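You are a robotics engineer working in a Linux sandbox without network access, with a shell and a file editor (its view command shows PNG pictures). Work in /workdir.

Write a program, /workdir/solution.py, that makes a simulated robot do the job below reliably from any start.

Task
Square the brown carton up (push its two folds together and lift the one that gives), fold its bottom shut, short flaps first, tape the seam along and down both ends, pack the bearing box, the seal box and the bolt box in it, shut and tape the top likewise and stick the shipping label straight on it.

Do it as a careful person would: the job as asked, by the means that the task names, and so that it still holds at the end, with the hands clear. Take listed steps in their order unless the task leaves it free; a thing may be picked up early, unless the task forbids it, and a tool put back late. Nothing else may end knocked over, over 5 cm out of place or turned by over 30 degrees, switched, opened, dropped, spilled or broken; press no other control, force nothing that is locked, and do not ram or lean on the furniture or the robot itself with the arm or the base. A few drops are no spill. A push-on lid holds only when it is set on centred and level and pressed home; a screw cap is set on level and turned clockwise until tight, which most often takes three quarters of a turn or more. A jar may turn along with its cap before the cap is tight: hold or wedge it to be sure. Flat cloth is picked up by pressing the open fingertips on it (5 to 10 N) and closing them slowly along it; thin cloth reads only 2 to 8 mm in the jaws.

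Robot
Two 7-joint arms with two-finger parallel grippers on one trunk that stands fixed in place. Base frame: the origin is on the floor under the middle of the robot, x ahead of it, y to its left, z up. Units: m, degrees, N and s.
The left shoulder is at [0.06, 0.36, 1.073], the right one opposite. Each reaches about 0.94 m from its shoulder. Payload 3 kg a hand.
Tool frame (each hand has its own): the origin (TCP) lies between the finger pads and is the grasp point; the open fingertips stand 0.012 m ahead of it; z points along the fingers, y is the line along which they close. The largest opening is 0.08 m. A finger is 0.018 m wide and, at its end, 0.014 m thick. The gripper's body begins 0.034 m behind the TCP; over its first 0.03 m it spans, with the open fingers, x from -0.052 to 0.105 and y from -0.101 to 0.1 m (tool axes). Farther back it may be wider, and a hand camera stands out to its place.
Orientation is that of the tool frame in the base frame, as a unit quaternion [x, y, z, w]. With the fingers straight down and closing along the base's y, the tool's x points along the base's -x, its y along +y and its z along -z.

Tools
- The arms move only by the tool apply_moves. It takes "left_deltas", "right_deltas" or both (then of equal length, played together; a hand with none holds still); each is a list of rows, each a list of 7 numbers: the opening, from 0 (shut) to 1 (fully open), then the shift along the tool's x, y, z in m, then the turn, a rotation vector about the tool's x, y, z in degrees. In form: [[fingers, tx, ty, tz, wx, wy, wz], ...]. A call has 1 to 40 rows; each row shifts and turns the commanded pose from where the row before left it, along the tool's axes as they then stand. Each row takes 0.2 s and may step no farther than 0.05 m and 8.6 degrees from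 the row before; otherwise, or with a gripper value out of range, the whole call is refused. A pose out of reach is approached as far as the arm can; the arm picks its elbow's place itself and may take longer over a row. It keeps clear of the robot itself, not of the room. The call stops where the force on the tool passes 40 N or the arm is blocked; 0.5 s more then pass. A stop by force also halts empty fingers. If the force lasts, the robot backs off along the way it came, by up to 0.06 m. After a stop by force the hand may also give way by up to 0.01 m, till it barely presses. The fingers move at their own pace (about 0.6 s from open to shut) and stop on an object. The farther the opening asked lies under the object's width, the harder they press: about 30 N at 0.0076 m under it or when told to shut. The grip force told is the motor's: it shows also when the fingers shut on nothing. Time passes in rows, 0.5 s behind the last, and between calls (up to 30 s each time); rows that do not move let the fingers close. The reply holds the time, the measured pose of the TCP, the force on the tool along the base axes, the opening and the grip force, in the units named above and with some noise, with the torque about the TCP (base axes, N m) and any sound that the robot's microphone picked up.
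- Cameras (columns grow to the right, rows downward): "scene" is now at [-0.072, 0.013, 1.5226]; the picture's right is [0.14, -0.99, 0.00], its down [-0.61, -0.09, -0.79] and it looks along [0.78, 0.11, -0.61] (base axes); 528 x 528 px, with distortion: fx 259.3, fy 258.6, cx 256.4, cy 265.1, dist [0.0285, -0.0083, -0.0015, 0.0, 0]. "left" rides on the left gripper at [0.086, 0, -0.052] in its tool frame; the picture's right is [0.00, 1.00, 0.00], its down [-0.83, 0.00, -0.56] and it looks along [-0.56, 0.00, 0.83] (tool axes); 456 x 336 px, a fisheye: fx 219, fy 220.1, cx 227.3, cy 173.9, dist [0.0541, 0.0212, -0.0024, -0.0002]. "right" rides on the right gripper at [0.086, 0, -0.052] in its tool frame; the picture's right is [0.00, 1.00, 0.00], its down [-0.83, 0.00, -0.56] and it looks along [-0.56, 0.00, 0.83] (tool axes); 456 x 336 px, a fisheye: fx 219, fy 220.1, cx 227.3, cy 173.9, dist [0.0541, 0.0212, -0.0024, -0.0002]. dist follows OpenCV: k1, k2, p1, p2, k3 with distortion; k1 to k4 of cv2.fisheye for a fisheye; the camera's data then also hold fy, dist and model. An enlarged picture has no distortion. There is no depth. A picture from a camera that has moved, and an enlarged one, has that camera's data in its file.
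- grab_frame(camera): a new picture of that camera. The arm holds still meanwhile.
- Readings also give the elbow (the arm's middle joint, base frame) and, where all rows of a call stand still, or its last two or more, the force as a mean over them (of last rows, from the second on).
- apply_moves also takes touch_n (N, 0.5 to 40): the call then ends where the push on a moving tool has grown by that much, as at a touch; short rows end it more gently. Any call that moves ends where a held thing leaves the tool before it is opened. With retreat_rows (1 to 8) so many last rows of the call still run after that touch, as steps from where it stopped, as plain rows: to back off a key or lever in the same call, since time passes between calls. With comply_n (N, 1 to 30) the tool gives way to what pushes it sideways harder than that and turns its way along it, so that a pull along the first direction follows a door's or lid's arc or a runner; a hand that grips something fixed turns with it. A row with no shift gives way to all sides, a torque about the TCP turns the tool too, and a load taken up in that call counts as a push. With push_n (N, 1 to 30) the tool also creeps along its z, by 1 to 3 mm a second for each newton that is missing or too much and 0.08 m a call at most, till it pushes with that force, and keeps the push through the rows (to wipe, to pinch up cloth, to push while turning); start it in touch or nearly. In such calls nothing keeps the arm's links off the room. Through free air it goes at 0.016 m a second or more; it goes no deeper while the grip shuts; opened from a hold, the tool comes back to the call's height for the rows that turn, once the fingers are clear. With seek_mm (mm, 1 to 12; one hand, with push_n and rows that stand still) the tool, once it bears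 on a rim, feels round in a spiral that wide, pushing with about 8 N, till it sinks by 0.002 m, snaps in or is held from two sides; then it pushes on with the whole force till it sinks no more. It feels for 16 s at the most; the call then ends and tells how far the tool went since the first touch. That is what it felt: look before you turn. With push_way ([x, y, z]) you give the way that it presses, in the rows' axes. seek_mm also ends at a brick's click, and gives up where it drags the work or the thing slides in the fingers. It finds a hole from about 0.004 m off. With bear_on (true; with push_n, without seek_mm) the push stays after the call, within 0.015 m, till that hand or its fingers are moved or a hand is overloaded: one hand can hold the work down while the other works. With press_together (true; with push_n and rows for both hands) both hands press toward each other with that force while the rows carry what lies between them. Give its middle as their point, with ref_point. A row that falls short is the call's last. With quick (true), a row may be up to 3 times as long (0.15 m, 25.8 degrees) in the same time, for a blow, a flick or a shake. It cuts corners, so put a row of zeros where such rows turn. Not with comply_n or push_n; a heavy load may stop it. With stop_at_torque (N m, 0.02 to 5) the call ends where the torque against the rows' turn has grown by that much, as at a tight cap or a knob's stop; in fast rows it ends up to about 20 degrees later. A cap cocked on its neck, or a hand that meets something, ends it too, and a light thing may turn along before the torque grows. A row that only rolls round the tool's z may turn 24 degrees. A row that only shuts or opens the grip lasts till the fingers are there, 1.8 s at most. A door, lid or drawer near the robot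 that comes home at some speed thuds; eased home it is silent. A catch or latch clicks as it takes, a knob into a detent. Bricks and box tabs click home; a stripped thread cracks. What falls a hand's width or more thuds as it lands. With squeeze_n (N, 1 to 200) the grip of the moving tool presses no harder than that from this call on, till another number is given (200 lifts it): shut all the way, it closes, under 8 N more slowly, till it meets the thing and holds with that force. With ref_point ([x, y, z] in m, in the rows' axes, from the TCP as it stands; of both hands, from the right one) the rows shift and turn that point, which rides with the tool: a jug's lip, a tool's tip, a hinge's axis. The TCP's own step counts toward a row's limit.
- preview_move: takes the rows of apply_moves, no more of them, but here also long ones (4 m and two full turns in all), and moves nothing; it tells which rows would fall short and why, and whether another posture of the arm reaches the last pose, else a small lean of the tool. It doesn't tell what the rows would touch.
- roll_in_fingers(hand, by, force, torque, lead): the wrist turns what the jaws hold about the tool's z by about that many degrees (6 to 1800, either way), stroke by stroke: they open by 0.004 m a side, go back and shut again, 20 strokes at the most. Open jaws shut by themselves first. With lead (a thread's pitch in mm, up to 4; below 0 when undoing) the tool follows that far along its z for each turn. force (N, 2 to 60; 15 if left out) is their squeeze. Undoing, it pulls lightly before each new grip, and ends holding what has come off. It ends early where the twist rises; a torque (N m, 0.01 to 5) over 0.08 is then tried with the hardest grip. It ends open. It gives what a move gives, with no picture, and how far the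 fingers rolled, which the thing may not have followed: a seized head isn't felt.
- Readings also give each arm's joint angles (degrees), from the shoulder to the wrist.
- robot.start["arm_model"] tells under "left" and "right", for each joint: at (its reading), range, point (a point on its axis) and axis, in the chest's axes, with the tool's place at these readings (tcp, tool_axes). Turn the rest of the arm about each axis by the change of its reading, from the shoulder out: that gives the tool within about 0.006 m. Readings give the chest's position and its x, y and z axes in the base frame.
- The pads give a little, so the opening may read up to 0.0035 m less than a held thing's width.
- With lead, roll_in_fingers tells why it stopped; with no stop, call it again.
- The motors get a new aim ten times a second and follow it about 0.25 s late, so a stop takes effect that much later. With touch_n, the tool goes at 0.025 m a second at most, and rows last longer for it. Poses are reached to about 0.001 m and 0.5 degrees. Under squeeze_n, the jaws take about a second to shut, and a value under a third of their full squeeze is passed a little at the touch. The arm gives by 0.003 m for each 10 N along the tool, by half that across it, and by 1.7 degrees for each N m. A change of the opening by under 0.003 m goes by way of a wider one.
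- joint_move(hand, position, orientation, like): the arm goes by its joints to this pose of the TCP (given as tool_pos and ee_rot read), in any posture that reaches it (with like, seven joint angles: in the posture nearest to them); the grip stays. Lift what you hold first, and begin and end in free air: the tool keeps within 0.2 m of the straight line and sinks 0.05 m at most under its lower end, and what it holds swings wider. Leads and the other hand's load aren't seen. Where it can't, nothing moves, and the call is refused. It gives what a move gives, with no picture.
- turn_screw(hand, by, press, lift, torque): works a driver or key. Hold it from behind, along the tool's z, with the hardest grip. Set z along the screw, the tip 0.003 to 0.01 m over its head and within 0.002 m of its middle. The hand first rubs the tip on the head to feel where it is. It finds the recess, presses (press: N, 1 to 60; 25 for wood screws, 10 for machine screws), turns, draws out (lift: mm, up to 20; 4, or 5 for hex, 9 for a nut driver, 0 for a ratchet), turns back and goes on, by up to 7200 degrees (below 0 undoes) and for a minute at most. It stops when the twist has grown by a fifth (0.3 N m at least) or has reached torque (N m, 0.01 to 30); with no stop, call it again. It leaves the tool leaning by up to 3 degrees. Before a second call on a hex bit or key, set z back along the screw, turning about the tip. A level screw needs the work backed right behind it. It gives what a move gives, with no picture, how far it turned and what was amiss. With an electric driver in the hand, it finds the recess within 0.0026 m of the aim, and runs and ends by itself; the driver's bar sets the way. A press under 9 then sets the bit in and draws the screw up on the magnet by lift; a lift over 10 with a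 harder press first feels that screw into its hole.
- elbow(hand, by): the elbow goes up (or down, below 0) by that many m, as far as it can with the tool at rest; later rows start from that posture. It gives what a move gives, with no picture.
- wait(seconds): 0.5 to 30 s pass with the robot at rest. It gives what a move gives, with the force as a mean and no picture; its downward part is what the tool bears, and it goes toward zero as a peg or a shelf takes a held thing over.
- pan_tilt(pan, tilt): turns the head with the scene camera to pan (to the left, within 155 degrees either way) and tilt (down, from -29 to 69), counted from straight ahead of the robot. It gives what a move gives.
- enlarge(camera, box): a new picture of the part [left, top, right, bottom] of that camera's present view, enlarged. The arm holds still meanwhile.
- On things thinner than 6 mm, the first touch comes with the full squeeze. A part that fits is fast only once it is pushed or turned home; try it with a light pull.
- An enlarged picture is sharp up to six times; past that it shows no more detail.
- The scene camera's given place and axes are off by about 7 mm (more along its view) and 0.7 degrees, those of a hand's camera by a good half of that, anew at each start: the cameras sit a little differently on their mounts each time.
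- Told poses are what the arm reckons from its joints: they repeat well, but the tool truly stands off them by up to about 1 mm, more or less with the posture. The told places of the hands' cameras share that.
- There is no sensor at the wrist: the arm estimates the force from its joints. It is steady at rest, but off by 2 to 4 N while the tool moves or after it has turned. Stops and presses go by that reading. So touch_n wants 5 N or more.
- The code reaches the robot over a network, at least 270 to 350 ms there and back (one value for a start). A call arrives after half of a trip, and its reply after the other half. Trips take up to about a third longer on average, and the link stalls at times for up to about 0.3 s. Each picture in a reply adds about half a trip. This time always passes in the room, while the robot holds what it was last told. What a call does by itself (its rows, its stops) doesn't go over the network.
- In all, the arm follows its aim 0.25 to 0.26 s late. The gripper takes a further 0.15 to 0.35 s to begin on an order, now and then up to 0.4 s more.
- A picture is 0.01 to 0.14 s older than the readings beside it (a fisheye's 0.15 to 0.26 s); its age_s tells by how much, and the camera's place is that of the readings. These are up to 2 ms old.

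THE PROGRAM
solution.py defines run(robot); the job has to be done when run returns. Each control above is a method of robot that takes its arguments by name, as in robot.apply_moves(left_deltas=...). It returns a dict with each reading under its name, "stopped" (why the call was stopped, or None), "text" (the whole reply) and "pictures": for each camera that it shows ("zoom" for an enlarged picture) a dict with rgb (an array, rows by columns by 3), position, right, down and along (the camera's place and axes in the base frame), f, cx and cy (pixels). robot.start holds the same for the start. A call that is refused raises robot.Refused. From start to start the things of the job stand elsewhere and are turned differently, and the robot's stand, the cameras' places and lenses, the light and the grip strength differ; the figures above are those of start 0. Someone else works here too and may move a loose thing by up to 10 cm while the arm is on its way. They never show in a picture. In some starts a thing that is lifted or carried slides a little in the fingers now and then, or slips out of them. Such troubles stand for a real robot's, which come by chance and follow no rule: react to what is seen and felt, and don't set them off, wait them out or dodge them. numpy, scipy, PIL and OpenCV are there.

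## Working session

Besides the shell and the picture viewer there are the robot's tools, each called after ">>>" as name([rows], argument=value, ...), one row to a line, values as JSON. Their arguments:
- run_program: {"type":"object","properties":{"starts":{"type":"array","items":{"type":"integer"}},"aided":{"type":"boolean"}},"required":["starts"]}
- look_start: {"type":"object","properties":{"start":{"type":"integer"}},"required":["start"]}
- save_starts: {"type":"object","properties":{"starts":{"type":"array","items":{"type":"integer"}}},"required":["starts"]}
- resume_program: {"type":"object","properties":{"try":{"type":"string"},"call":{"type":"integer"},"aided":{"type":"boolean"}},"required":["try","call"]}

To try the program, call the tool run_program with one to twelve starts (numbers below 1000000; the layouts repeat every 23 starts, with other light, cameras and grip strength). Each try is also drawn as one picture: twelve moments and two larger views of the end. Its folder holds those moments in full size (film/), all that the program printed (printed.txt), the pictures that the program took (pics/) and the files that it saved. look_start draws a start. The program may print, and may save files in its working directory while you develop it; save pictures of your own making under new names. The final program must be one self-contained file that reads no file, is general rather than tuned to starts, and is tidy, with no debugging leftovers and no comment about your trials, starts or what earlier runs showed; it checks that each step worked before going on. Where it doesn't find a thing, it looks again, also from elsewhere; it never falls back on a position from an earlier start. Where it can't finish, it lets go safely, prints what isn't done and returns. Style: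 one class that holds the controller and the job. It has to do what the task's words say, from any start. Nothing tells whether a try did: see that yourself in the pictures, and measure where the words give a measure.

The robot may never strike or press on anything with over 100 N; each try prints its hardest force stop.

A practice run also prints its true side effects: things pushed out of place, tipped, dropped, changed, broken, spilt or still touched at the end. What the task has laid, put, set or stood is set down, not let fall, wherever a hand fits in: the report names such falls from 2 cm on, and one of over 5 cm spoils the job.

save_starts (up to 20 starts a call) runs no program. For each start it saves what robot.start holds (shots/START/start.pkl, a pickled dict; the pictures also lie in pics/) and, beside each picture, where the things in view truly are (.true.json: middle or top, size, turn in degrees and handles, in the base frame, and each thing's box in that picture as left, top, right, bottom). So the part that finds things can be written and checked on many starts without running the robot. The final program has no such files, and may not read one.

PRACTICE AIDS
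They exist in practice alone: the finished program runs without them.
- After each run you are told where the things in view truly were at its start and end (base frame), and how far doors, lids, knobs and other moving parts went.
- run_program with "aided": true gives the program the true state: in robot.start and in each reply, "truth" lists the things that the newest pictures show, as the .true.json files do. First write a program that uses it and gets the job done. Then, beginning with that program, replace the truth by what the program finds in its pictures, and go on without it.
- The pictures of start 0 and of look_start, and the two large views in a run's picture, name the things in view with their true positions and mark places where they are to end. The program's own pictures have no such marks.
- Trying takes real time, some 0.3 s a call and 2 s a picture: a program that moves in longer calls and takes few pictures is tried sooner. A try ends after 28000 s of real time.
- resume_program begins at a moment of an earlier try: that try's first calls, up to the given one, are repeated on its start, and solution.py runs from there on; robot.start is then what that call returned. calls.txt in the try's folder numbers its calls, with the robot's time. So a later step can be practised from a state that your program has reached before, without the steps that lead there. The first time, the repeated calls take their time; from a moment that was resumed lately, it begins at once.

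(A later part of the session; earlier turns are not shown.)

View /tmp/a.png

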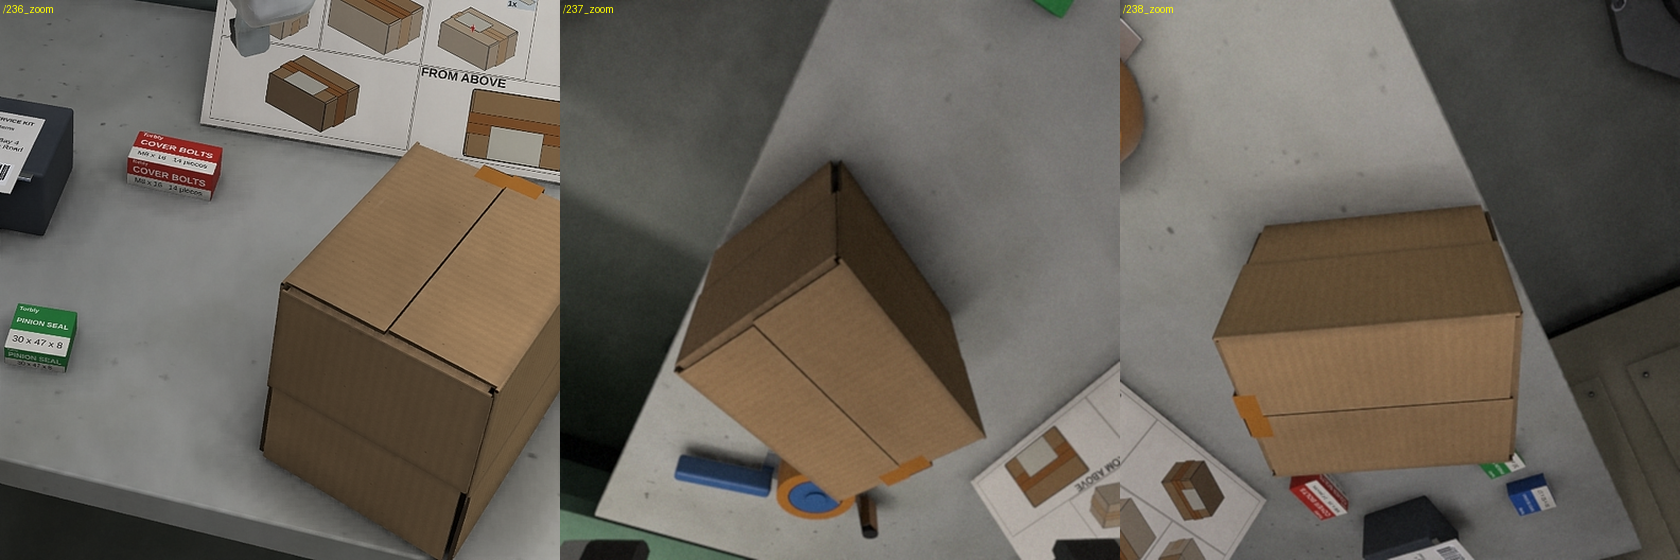

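```bash
cd /workdir; ls; wc -l src/*; cat src/a_head.py src/b_arm.py
```

```text
__pycache__
build.py
dev
dry.sh
dryrun.sh
exp
last.sh
lg.sh
mk.sh
mont.py
pics
runs
shots
solution.py
src
start0
summ.py
  205 src/a_head.py
   62 src/b_arm.py
  132 src/d_ctrl.py
    0 src/e_see.py
  207 src/f_carton.py
   72 src/g_tape.py
  122 src/h_pack.py
    0 src/i_label.py
   20 src/j_job.py
  126 src/z_dev.py
  946 total
"""Set up, tape, pack, shut and label a carton with a two-armed robot.

Lengths are in metres and angles in degrees, in the robot's base frame.  A pose is a pair of
a position and a matrix whose columns are the tool's axes.  The carton's `bearing` is the
direction across its seam: 0 when the seam runs from left to right, 90 when it runs ahead.
"""
import itertools
import math

import cv2
import numpy as np
from scipy.optimize import least_squares
from scipy.spatial.transform import Rotation

X, Y, Z = np.eye(3)
HANDS = ("left", "right")

# The bench: its height, how far left the arms may go, and where the carton is worked on.
TABLE = 0.74
LEFT_LIMIT = 0.50
FULL_STRETCH = 0.712
WORK_SPOT = np.array([0.66, -0.06, 0.0])
TAPING_BEARING = 65.0

# The carton, measured between its folds, and the height of its upper long flaps' hinges.
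LENGTH, WIDTH, HEIGHT, FLAP, BOARD = 0.21, 0.15, 0.101, 0.075, 0.0036
SHORT_FLAP_DROP = 0.004
RIM_BOTTOM_UP, RIM_UPRIGHT = 0.9165, 0.8435
CREASE_TIME = 12.0

# What is packed, from the bottom of the pile up: length, width and height.
BOXES = {"bearing box": (0.056, 0.056, 0.024), "seal box": (0.052, 0.052, 0.020), "bolt box": (0.085, 0.045, 0.034)}
PICKING_SPOT = np.array([0.76, 0.15, 0.0])
PILE_OFFSET = 0.008

# The label and its feeder, in axes at the label's middle: x from its free end to the feeder's back.
LABEL_LENGTH, LABEL_WIDTH, LABEL_HEIGHT = 0.114, 0.076, 0.815
FEEDER_OFFSET, FEEDER_SIZE = 0.026, (0.118, 0.120, 0.075)

# The hand: fingertip ahead of the tool point, half a finger's width, a pad's thickness.
TIP, HALF_FINGER, PAD, SPAN = 0.012, 0.009, 0.014, 0.08

# The tape gun, in axes at its grasp point: x to its nose, z up as it lies on the table.
ROLLER, ROLLER_RADIUS = np.array([0.175, -0.033, 0.0]), 0.012

# Arm postures that keep the joints off their stops and the arms apart through each step.
POSTURES = {
    "park": ((10, 0, 10, 115, 0, 65, -45), (5, 0, 10, 115, 0, 65, -45)),
    "flat": ((8, 16, 13, 93, -4, 72, -67), (-5, 10, 15, 101, -3, 70, -78)),
    "tip": ((60, 7, -40, 118, 80, 35, -143), (91, 26, -93, 122, 91, 65, -151)),
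    "short": ((13, 13, 3, 103, 45, 61, -6), (10, 10, -8, 105, 40, 68, -12)),
    "slide": (None, (10, 10, 15, 102, 0, 70, -100)),
    "long": ((14, 37, 28, 64, -16, 83, -76), (10, 10, 10, 119, 20, 35, -62)),
    "turn": ((48, 39, -46, 84, 78, 82, -137), (85, 16, -72, 134, 95, 36, -133)),
    "spread": ((21, 26, 7, 97, 13, 51, -71), (10, 22, 10, 105, 4, 49, -70)),
}


# ---------------------------------------------------------------------------- geometry

def vec(*values):
    return np.array(values, float)


def unit(vector):
    return vector / np.linalg.norm(vector)


def sin(degrees):
    return math.sin(math.radians(degrees))


def cos(degrees):
    return math.cos(math.radians(degrees))


def heading(degrees):
    return vec(cos(degrees), sin(degrees), 0)


def rotation(axis, degrees):
    return Rotation.from_rotvec(unit(axis) * math.radians(degrees)).as_matrix()


def wrap(degrees, period=360.0):
    return (degrees + period / 2) % period - period / 2


def at_height(point, height):
    return vec(point[0], point[1], height)


def shifted(pose, shift):
    return pose[0] + shift, pose[1]


def lifted(pose, height):
    return at_height(pose[0], height), pose[1]


def leaning(side, lean=0.0, up=Z):
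    """Tool axes with the fingers against `up`, the camera toward `side` and the wrist leaning there."""
    z = -(side * sin(lean) + up * cos(lean))
    x = side * cos(lean) - up * sin(lean)
    return np.column_stack([x, np.cross(z, x), z])


def fingertips(point, axes, offset=0.0):
    """The pose that has the fingers' end faces on `point`, `offset` along tool x from their middle."""
    return point - axes @ vec(offset, 0, TIP), axes


def steps_between(start, goal, step, turn):
    angle = math.degrees(Rotation.from_matrix(start[1].T @ goal[1]).magnitude())
    return max(1, math.ceil(max(np.linalg.norm(goal[0] - start[0]) / step, angle / turn) - 1e-6))


def interpolate(start, goal, count):
    twist = Rotation.from_matrix(start[1].T @ goal[1]).as_rotvec()
    return [(start[0] + (goal[0] - start[0]) * k, start[1] @ Rotation.from_rotvec(twist * k).as_matrix())
            for k in np.arange(1, count + 1) / count]


def densify(way, step=0.03, turn=8.0):
    path = way[:1]
    for start, goal in zip(way, way[1:]):
        path += interpolate(start, goal, steps_between(start, goal, step, turn))
    return path


def flap_axes(outward, fold):
    """The direction from a flap's hinge to its edge, and its outer normal; it stands at fold 0."""
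    return Z * cos(fold) - outward * sin(fold), outward * cos(fold) + Z * sin(fold)


def on_flap_edge(hinge, outward, fold, lean, press):
    """The fingers' end faces bearing down on a flap's edge, which pins the carton to the table."""
    along, normal = flap_axes(outward, fold)
    return fingertips(hinge + along * (FLAP - press) + normal * BOARD, leaning(outward, lean))


def on_flap_face(hinge, outward, fold, radius, axes, gap=0.0):
    """The shut fingertips against a flap's outer face, `radius` from its hinge."""
    along, normal = flap_axes(outward, fold)
    reach = HALF_FINGER * abs(axes[:, 0] @ normal) + PAD * abs(axes[:, 1] @ normal)
    return fingertips(hinge + along * radius + normal * (BOARD + gap + reach), axes)


def clamp(centre, across, half, pitch):
    """Both hands on opposite walls, `half` from the centre, the wrists pitched toward the robot."""
    up = Z * cos(pitch) + np.cross(Z, across) * sin(pitch)
    return [fingertips(centre + side * half, leaning(side, 45, up), -HALF_FINGER) for side in (across, -across)]


def fold_pinch(middle, bearing, angle, press=None):
    """Both hands on the two outer folds of the carton while it is opened to `angle`.

    It rests on its lowest fold.  At first only the left fold is lifted, then the hands level out.
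    """
    level = math.degrees(math.atan2(LENGTH * sin(angle), WIDTH + LENGTH * cos(angle)))
    roll = level * np.interp(angle, [12, 45], [0, 1])
    if press is None:
        press = np.interp(angle, [9, 25, 45], [0.012, 0.007, 0.003])
    side = heading(bearing + 90)
    left = (side * cos(angle - roll) + Z * sin(angle - roll)) * LENGTH
    right = (Z * sin(roll) - side * cos(roll)) * WIDTH
    lowest = at_height(middle - (left + right) / 2, TABLE + BOARD + np.interp(angle, [12, 45], [0, 0.004]))
    outside = unit(left - right) * (BOARD * sin(angle / 2) - 0.0005 - press)
    contact = vec(-HALF_FINGER, 0, np.interp(angle, [5, 30], [0.0045, 0]))
    poses = []
    for fold, axes in ((left + outside, leaning(side, np.interp(angle, [40, 110], [0, 25]))),
                       (right - outside, leaning(-side, np.interp(angle, [60, 110], [0, 10])))):
        point = lowest + fold - axes @ contact
        poses.append((at_height(point, max(point[2], TABLE + TIP + 0.001)), axes))
    return poses


def block(centre, bearing, size):
    """An upright solid standing on the table: its middle, its axes and its half sizes."""
    return at_height(centre, TABLE + size[2] / 2), rotation(Z, bearing), np.array(size) / 2


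def hand_blocks(pose, opening):
    """The solids of a hand: body, rear boss, camera, its bracket, the wrist and the fingers."""
    parts = [((0, 0, -0.067), (0.019, 0.1, 0.033)), ((-0.04, 0, -0.064), (0.012, 0.017, 0.018)),
             ((0.091, 0, -0.0675), (0.017, 0.012, 0.0165)), ((0.05, 0, -0.085), (0.03, 0.012, 0.012)),
             ((0, 0, -0.135), (0.044, 0.044, 0.03))]
    for side in (1, -1):
        parts += [((0, side * (opening + PAD) / 2, -0.004), (HALF_FINGER, PAD / 2, 0.016)),
                  ((0, side * (opening / 2 + 0.011), -0.027), (HALF_FINGER, 0.011, 0.007))]
    return [(pose[0] + pose[1] @ middle, pose[1], np.array(half)) for middle, half in parts]


def clearance(solids, obstacles):
    """The least gap between two sets of solids, by separating axes; below zero where they overlap."""
    least = math.inf
    for (middle, axes, half), (other, other_axes, other_half) in itertools.product(solids, obstacles):
        if np.linalg.norm(other - middle) - np.linalg.norm(half) - np.linalg.norm(other_half) > min(least, 0.03):
            continue
        ways = np.vstack([axes.T, other_axes.T, np.cross(axes.T[:, None], other_axes.T).reshape(9, 3)])
        lengths = np.linalg.norm(ways, axis=1)
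        ways = ways[lengths > 0.01] / lengths[lengths > 0.01, None]
        least = min(least, np.max(np.abs(ways @ (other - middle)) - np.abs(ways @ axes) @ half
                                  - np.abs(ways @ other_axes) @ other_half))
    return least


# ---------------------------------------------------------------------------- arm kinematics

def arm_places(model, joints):
    """Tool position, tool axes, joint points and joint axes (chest frame) for many postures."""
    count = len(joints)
    turn, shift = np.tile(np.eye(3), (count, 1, 1)), np.zeros((count, 3))
    points, axes = np.empty((count, 7, 3)), np.empty((count, 7, 3))
    for i, (point, axis) in enumerate(zip(np.array(model["point"]), np.array(model["axis"]))):
        points[:, i], axes[:, i] = turn @ point + shift, turn @ axis
        step = Rotation.from_rotvec(np.outer(np.radians(joints[:, i] - model["at"][i]), unit(axis))).as_matrix()
        shift = shift + np.einsum("nij,nj->ni", turn, point - step @ point)
        turn = turn @ step
    return turn @ np.array(model["tcp"]) + shift, turn @ np.array(model["tool_axes"]).T, points, axes


def follow(model, joints, pose, rounds):
    """Take many postures to a pose by least joint motion, as the robot does with its rows."""
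    low, high = np.array(model["range"]).T
    for remaining in range(rounds, -1, -1):
        tool, tool_axes, points, axes = arm_places(model, joints)
        twist = Rotation.from_matrix(pose[1] @ tool_axes.transpose(0, 2, 1)).as_rotvec()
        error = np.hstack([pose[0] - tool, 0.3 * twist])
        miss = np.linalg.norm(error, axis=1)
        if not remaining:
            return joints, miss, points
        error *= np.minimum(1, 0.15 / np.maximum(miss, 1e-9))[:, None]
        jacobian = np.concatenate([np.cross(axes, tool[:, None] - points), 0.3 * axes], axis=2)
        pull = np.linalg.solve(jacobian.transpose(0, 2, 1) @ jacobian + 2e-4 * np.eye(6), error[..., None])
        joints = np.clip(joints + np.degrees((jacobian @ pull)[..., 0]), low, high)


def best_posture(model, path, present):
    """The posture from which an arm best follows a path (chest frame), and its margin in degrees."""
    low, high = np.array(model["range"]).T
    seeds = np.random.default_rng(0).uniform(np.maximum(low, [-100, -40, -120, 60, -150, -20, -200]),
                                             np.minimum(high, [100, 90, 120, 150, 150, 140, 110]), (200, 7))
    joints, miss, _ = follow(model, seeds, path[0], 30)
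    joints = joints[miss < 0.0005]
    if not len(joints):
        return None, -math.inf
    first = joints = joints[np.unique(np.round(joints / 12), axis=0, return_index=True)[1]]
    outward = np.sign(model["point"][0][1])

    def room(postures, points):
        elbow = points[:, 3]
        return np.minimum.reduce([np.minimum(postures - low, high - postures).min(axis=1), 2 * (postures[:, 3] - 33),
                                  700 * (LEFT_LIMIT - points[:, 3:, 1].max(axis=1)),
                                  400 * (outward * elbow[:, 1] - 0.08), 400 * (elbow[:, 2] + 0.08)])

    margin = np.full(len(first), 25.0)
    for share in np.linspace(0.2, 0.8, 4):
        passing = present + (first - present) * share
        margin = np.minimum(margin, room(passing, arm_places(model, passing)[2]) + 10)
    for pose in path:
        before = joints
        joints, miss, points = follow(model, joints, pose, 3)
        margin = np.minimum.reduce([margin, room(joints, points), 30 - 15000 * miss,
                                    55 - np.abs(joints - before).max(axis=1)])
    best = np.argmax(margin - 0.01 * np.linalg.norm(first - present, axis=1))
    return first[best], margin[best]
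```

```bash
cd /workdir; cat src/d_ctrl.py src/f_carton.py
```

```text
class CartonJob:
    """The controller of the two arms and their cameras, and the job that is done with them."""

    def __init__(self, robot):
        self.robot = robot
        self.state = robot.start
        self.models = robot.start["arm_model"]
        self.aim = {hand: self.measured(hand) for hand in HANDS}
        self.jaws = {hand: 1.0 for hand in HANDS}
        self.parked = set()
        self.heard = []
        self.centre, self.bearing, self.rim = WORK_SPOT.copy(), 0.0, RIM_BOTTOM_UP
        self.shear = 90.0
        self.folds = np.zeros(4)
        self.gun_rest = None
        self.gun_hold = None
        self.boxes = {}
        self.packed = []
        self.label = None

    # ------------------------------------------------------------------------ motion

    def call(self, control, **arguments):
        """Use one of the robot's controls and keep its readings and the sounds that it heard."""
        try:
            reply = getattr(self.robot, control)(**arguments)
        except self.robot.Refused as refusal:
            raise RuntimeError(f"{control} was refused: {refusal}") from refusal
        if "left_tool_pos" in reply:
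            self.state = reply
        for line in reply["text"].splitlines():
            if line.startswith("heard:"):
                self.heard += [sound.strip() for sound in line[len("heard:"):].split(",")]
        return reply

    def measured(self, hand):
        return np.array(self.state[hand + "_tool_pos"]), Rotation.from_quat(self.state[hand + "_ee_rot"]).as_matrix()

    def opening(self, hand):
        return self.state[hand + "_opening"]

    def give(self, hand):
        """How far a hand is held off its aim by what it touches."""
        return self.measured(hand)[0] - self.aim[hand][0]

    def move(self, left=None, right=None, step=0.04, turn=8.0, jaws=None, **options):
        """Lead one hand or both, in step with each other, through a pose or a list of poses."""
        ways = {hand: way if isinstance(way, list) else [way] for hand, way in zip(HANDS, (left, right)) if way}
        paths = {hand: [self.aim[hand]] for hand in ways}
        for goals in zip(*ways.values()):
            count = max(steps_between(paths[hand][-1], goal, step, turn) for hand, goal in zip(ways, goals))
            for hand, goal in zip(ways, goals):
                paths[hand] += interpolate(paths[hand][-1], goal, count)
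        self.parked -= set(ways)
        if jaws is not None:
            self.jaws.update(dict.fromkeys(ways, jaws))
        for first in range(0, len(paths[next(iter(ways))]) - 1, 40):
            rows = {}
            for hand, path in paths.items():
                part = path[first:first + 41]
                rows[hand + "_deltas"] = [
                    [self.jaws[hand], *(axes.T @ (next_point - point)).tolist(),
                     *Rotation.from_matrix(axes.T @ next_axes).as_rotvec(degrees=True).tolist()]
                    for (point, axes), (next_point, next_axes) in zip(part, part[1:])]
                self.aim[hand] = part[-1]
            reply = self.call("apply_moves", **rows, **options)
            if reply["stopped"] or "out of reach" in reply["text"]:
                self.aim.update({hand: self.measured(hand) for hand in ways})
                raise RuntimeError(reply["stopped"] or "a pose was out of reach")

    def move_both(self, *pairs, **options):
        self.move([pair[0] for pair in pairs], [pair[1] for pair in pairs], **options)

    def grip(self, hand, jaws):
        self.jaws[hand] = jaws
        self.call("apply_moves", **{hand + "_deltas": [[jaws, 0, 0, 0, 0, 0, 0]]})
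        return self.opening(hand)

    def swing_to(self, hand, pose, posture):
        """Take a hand through free air to a pose, by its joints and into a posture near the given one."""
        self.parked.discard(hand)
        reply = self.call("joint_move", hand=hand, position=pose[0].tolist(),
                          orientation=Rotation.from_matrix(pose[1]).as_quat().tolist(),
                          like=[float(angle) for angle in posture])
        if reply["stopped"]:
            self.aim[hand] = self.measured(hand)
            raise RuntimeError(reply["stopped"])
        self.aim[hand] = pose

    def begin(self, step, left=None, right=None):
        """Bring the hands high above the first poses of a step, in the postures that suit it."""
        hovers = {hand: lifted(pose, self.rim + 0.19) for hand, pose in zip(HANDS, (left, right)) if pose}
        for hand, hover in hovers.items():
            aside = Y * (0.1 if hand == "left" else -0.1) * (len(hovers) - 1)
            self.swing_to(hand, shifted(hover, aside), POSTURES[step][HANDS.index(hand)])
        if len(hovers) == 2:
            self.move(**hovers)

    def plan(self, hand, way):
        """The posture in which to begin a way, and the joints' margin along it."""
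        chest, axes = np.array(self.state["chest position"]), np.array(self.state["chest axes"])
        path = [(axes @ (point - chest), axes @ tool) for point, tool in densify(way)]
        return best_posture(self.models[hand], path, np.array(self.state[hand + "_joint angles"]))

    def stretch(self, hand, pose):
        """How far from its shoulder the wrist of an arm would be at a pose."""
        shoulder = np.array(self.state["chest position"]) + self.models[hand]["point"][0]
        to_shoulder = shoulder - (pose[0] - pose[1][:, 2] * 0.207)
        along = to_shoulder @ pose[1][:, 2]
        return math.hypot(along, math.sqrt(to_shoulder @ to_shoulder - along ** 2) - 0.088)

    def park(self, *hands):
        """Raise the hands clear of the carton and take them to where their cameras overlook it."""
        hands = [hand for hand in hands or HANDS if hand not in self.parked]
        low = {hand: lifted(self.aim[hand], self.rim + 0.17) for hand in hands
               if self.aim[hand][0][2] < self.rim + 0.16}
        if low:
            self.move(**low)
        for hand in hands:
            side = heading(120 if hand == "left" else -120)
            self.swing_to(hand, (at_height(WORK_SPOT + side * 0.19, self.rim + 0.25), leaning(side, 8)),
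                          POSTURES["park"][HANDS.index(hand)])
        wide = {hand: self.aim[hand] for hand in hands if self.jaws[hand] < 1}
        if wide:
            self.move(**wide, jaws=1.0)
        self.parked.update(hands)

    def stand_aside(self, hand):
        """Take a parked hand out of the other arm's way."""
        self.move(**{hand: shifted(self.aim[hand], vec(-0.03, 0.15 if hand == "left" else -0.15, 0))})

    # ------------------------------------------------------------------------ setting the carton up

    def carton_axes(self):
        """The middle of the carton's upper opening, and the directions across and along its seam."""
        return at_height(self.centre, self.rim), heading(self.bearing), heading(self.bearing + 90)

    def slide_flat_carton(self):
        """Slide the flat carton to the work spot under the fingertips, clear of the other things."""
        def pressing(centre, bearing, height):
            return [fingertips(at_height(centre + side * 0.085, height), leaning(side))
                    for side in (heading(bearing + 90), heading(bearing - 90))]

        for _ in range(4):
            self.find_flat_carton()
            centre, bearing = self.centre, self.bearing
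            if np.linalg.norm(centre - WORK_SPOT) < 0.008 and abs(bearing) < 3:
                return
            self.begin("flat", *pressing(centre, bearing, 0))
            self.move_both(pressing(centre, bearing, TABLE + 0.025), jaws=0.6)
            self.move_both(pressing(centre, bearing, TABLE + 0.005), step=0.005)
            self.move_both(*[pressing(centre + (WORK_SPOT - centre) * k, bearing * (1 - k), TABLE + 0.005)
                             for k in np.linspace(0, 1, 6)], step=0.008)
            self.move_both(pressing(WORK_SPOT, 0, TABLE + 0.02), step=0.01)
            self.centre, self.bearing = WORK_SPOT.copy(), 0.0
        raise RuntimeError("the flat carton does not slide to the work spot")

    def open_carton(self):
        """Push the two folds together, lift the one that gives, and bend the corners past square."""
        def pinch(angle, press=None):
            middle = self.centre - heading(self.bearing + 90) * np.interp(angle, [30, 120], [0, 0.026])
            return fold_pinch(middle, self.bearing, angle, press)

        self.begin("flat", *pinch(2, -0.008))
        self.move_both([shifted(pose, Z * 0.02) for pose in pinch(2, -0.008)], jaws=0.6)
        self.move_both(pinch(2, -0.008), pinch(2), step=0.004)
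        self.move_both(*[pinch(angle) for angle in (*range(3, 12), *range(12, 133, 3))])
        self.call("wait", seconds=CREASE_TIME)
        self.move_both(*[pinch(angle) for angle in range(129, 86, -3)])
        side = heading(self.bearing + 90)
        self.move_both([shifted(pose, side * away + Z * 0.03) for pose, away in zip(pinch(87), (0.03, -0.03))],
                       step=0.02)
        self.shear = 80.0

    def true_corners(self):
        """Draw the top of the lying carton sideways until its corners are right angles."""
        def on_top(shear, press):
            side = heading(self.bearing + 90)
            top = self.centre - side * (0.05 + WIDTH * cos(shear)) + Z * (TABLE + 2 * BOARD + WIDTH * sin(shear))
            return fingertips(top - Z * press, leaning(-side))

        for _ in range(4):
            self.find_lying_carton()
            if abs(self.shear - 90) < 3.5:
                return
            self.begin("flat", right=on_top(self.shear, 0))
            self.move(right=on_top(self.shear, -0.015), jaws=0.6)
            self.move(right=[on_top(shear, 0.004) for shear in np.linspace(self.shear, 90.5, 7)], step=0.005)
            self.move(right=on_top(90.5, -0.01), step=0.004)
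            self.shear = 90.0
        raise RuntimeError("the carton's corners do not stay square")

    def tip(self, centre, across, half, pitches, clear, goal):
        """Clamp the carton between the hands, lift it to `clear`, tip it and set it down at `goal`."""
        start, end = pitches
        held = half - 0.005
        self.move_both(clamp(centre, across, held, start), step=0.008)
        if (self.give("left") - self.give("right")) @ across < 0.004:
            raise RuntimeError("the carton is not between the hands")
        self.move_both(clamp(at_height(centre, clear), across, held, start),
                       *[clamp(at_height(centre + (goal - centre) * k, clear), unit(across + (Y - across) * k), held,
                               start + (end - start) * k) for k in np.linspace(0, 1, 14)],
                       clamp(goal + Z * 0.01, Y, held, end), step=0.02)
        self.move_both(clamp(goal, Y, held, end), step=0.004)
        self.move_both(clamp(goal, Y, half + 0.018, end), step=0.008)

    def stand_bottom_up(self):
        """Tip the lying carton onto its top flaps."""
        centre, across = at_height(self.centre, TABLE + BOARD + WIDTH / 2), heading(self.bearing + 90)
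        half = LENGTH / 2 + BOARD
        self.begin("tip", *clamp(centre, across, half + 0.02, 35))
        self.move_both(clamp(centre, across, half + 0.02, 35), jaws=1.0)
        self.tip(centre, across, half, (35, -55), 0.90, at_height(WORK_SPOT, RIM_BOTTOM_UP - HEIGHT / 2))
        self.centre, self.bearing, self.folds = WORK_SPOT.copy(), 0.0, np.zeros(4)

    def turn_upright(self):
        """Turn the carton over onto its taped bottom, by two quarter turns about its cross axis."""
        self.find_carton()
        half = WIDTH / 2 + BOARD
        centre = at_height(self.centre, RIM_BOTTOM_UP - HEIGHT / 2)
        spot, across = at_height(WORK_SPOT, centre[2]), heading(self.bearing)
        self.begin("turn", *clamp(centre, across, half + 0.03, 20))
        self.move_both(clamp(centre, across, half + 0.02, 20), jaws=0.8)
        self.move_both(*[clamp(centre + (spot - centre) * k + Z * min(0.008, 0.032 * k, 0.032 * (1 - k)),
                               heading(self.bearing + (90 - self.bearing) * k), half - 0.005, 20)
                         for k in np.linspace(0, 1, 9)], clamp(spot, Y, half + 0.018, 20), step=0.008)
        pitch = 20
        for clear, height in ((0.925, TABLE + BOARD + LENGTH / 2), (0.875, RIM_UPRIGHT - HEIGHT / 2 + 0.001)):
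            self.move_both(*[clamp(spot, Y, half + 0.018, angle) for angle in np.linspace(pitch, -52, 12)])
            self.tip(spot, Y, half, (-52, 38), clear, at_height(spot, height))
            spot, pitch = at_height(spot, height), 38
        self.centre, self.bearing, self.rim, self.folds = WORK_SPOT.copy(), 90.0, RIM_UPRIGHT, np.zeros(4)

    def turn_to(self, bearing):
        """Slide the standing carton round on the work spot by one of its long flaps."""
        def holding(centre, angle, lift):
            across = heading(angle)
            point = centre - across * (WIDTH + BOARD) / 2 + Z * (self.rim + FLAP - 0.015 + lift)
            return point, leaning(heading(angle - 90))

        for _ in range(4):
            self.find_carton()
            centre, start = self.centre, self.bearing
            if abs(start - bearing) < 5 and np.linalg.norm(centre - WORK_SPOT) < 0.015:
                return
            self.begin("slide", right=holding(centre, start, 0))
            self.move(right=holding(centre, start, 0), step=0.025, jaws=0.6)
            self.grip("right", 0.0)
            self.move(right=[holding(centre + (WORK_SPOT - centre) * k, start + (bearing - start) * k, 0.001)
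                             for k in np.linspace(0, 1, 16)], step=0.01)
            self.grip("right", 0.5)
            self.centre, self.bearing = WORK_SPOT.copy(), bearing
        raise RuntimeError("the carton does not slide round")

    # ------------------------------------------------------------------------ flaps

    def fold_short_flaps(self):
        """Fold both short flaps in at once, so that the pushes cancel, and a little too far."""
        def pushing(fold, gap=0.0):
            radius = np.interp(fold, [60, 110], [0.05, 0.036])
            return [on_flap_face(top + side * LENGTH / 2 - Z * SHORT_FLAP_DROP, side, fold, radius,
                                 leaning(-across, 0, Z * cos(40) + side * sin(40)), gap) for side in (along, -along)]

        self.turn_to(0.0)
        top, across, along = self.carton_axes()
        self.begin("short", *pushing(0, 0.025))
        self.move_both(pushing(0, 0.025), jaws=0.0)
        self.move_both(*[pushing(fold) for fold in range(0, 121, 5)])
        self.call("wait", seconds=CREASE_TIME)
        self.move_both(*[pushing(fold) for fold in range(110, 29, -10)], pushing(30, 0.02))
        self.folds[2:] = 59

    def fold_long_flaps(self):
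        """Fold the long flaps over the short ones, and end with the left hand holding both down.

        One hand always pins the carton, or the other would push it over the table.
        """
        def pushing(hand, fold, gap=0.0):
            side, offset = (across, 0.0) if hand == "left" else (-across, -0.045)
            hinge, lean = top + side * WIDTH / 2 + along * offset, np.interp(fold, [20, 45], [30, 38])
            if fold < 48:
                return on_flap_edge(hinge, side, fold, lean, 0.003 - gap)
            radius = np.interp(fold, [48, 85], [0.066, 0.045])
            return on_flap_face(hinge, side, fold, radius, leaning(side, lean), gap)

        self.turn_to(TAPING_BEARING)
        top, across, along = self.carton_axes()
        near, far = self.folds[:2]
        hold = (top + across * 0.047 + Z * 0.011, leaning(across))
        self.begin("long", hold, pushing("right", near, 0.013))
        self.jaws.update(left=1.0, right=0.6)
        self.move(shifted(hold, Z * 0.05), pushing("right", near, 0.013))
        self.move(left=hold, step=0.01)
        folds = np.linspace(near, 92, 28)
        self.move([shifted(hold, -Z * np.interp(fold, [0, 30], [0, 0.006])) for fold in folds],
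                  [pushing("right", fold, np.interp(fold, [80, 92], [0, -0.005])) for fold in folds], step=0.005)
        self.move(left=[shifted(hold, Z * 0.1), pushing("left", far, 0.03), pushing("left", far, 0.011)])
        self.move(left=[pushing("left", fold) for fold in np.linspace(far, 92, 28)], step=0.005)
        self.move(left=[pushing("left", fold, 0.02) for fold in (80, 65, 50, 35)], step=0.02)
        both = self.holding_seam()
        self.move(left=[shifted(both, Z * 0.13 + across * 0.06 + along * 0.03), shifted(both, Z * 0.07 + across * 0.02)],
                  jaws=0.45)
        self.move(left=[shifted(both, Z * 0.03 + across * 0.005), both], step=0.006)
        self.move(right=shifted(self.aim["right"], Z * 0.06 - across * 0.05 - along * 0.02), step=0.02)
        self.folds = vec(90, 90, 90, 90)

    def holding_seam(self):
        """The left hand's pose with one finger on each long flap, where the tape comes last."""
        top, _, along = self.carton_axes()
        return fingertips(top + along * 0.08 + Z * (BOARD - 0.006), leaning(along, 20), HALF_FINGER)

    def spread_long_flaps(self):
        """Bend both long flaps outward, to make room for a hand."""
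        def inside(fold, lift=0.0):
            return [fingertips(top + side * WIDTH / 2 + flap_axes(side, fold)[0] * 0.055 + Z * lift,
                               leaning(side, 15), HALF_FINGER) for side in (across, -across)]

        self.find_carton()
        top, across, _ = self.carton_axes()
        self.begin("spread", *inside(12))
        self.move_both(inside(12), jaws=0.8)
        self.move_both(*[inside(fold) for fold in np.linspace(12, -80, 16)], step=0.01)
        self.move_both(inside(-50), inside(-20, 0.02), step=0.015)
        self.folds[:2] = -40

    def raise_long_flaps(self):
        """Push both long flaps back from outside until they stand upright again."""
        def outside(reach):
            return [fingertips(top + side * reach + Z * 0.048, leaning(side, 15), -HALF_FINGER)
                    for side in (across, -across)]

        self.find_carton()
        top, across, _ = self.carton_axes()
        self.begin("spread", *outside(0.145))
        self.move_both(outside(0.145), jaws=0.8)
        self.move_both(outside(0.075), outside(0.11), step=0.01)
        self.folds[:2] = 0
```

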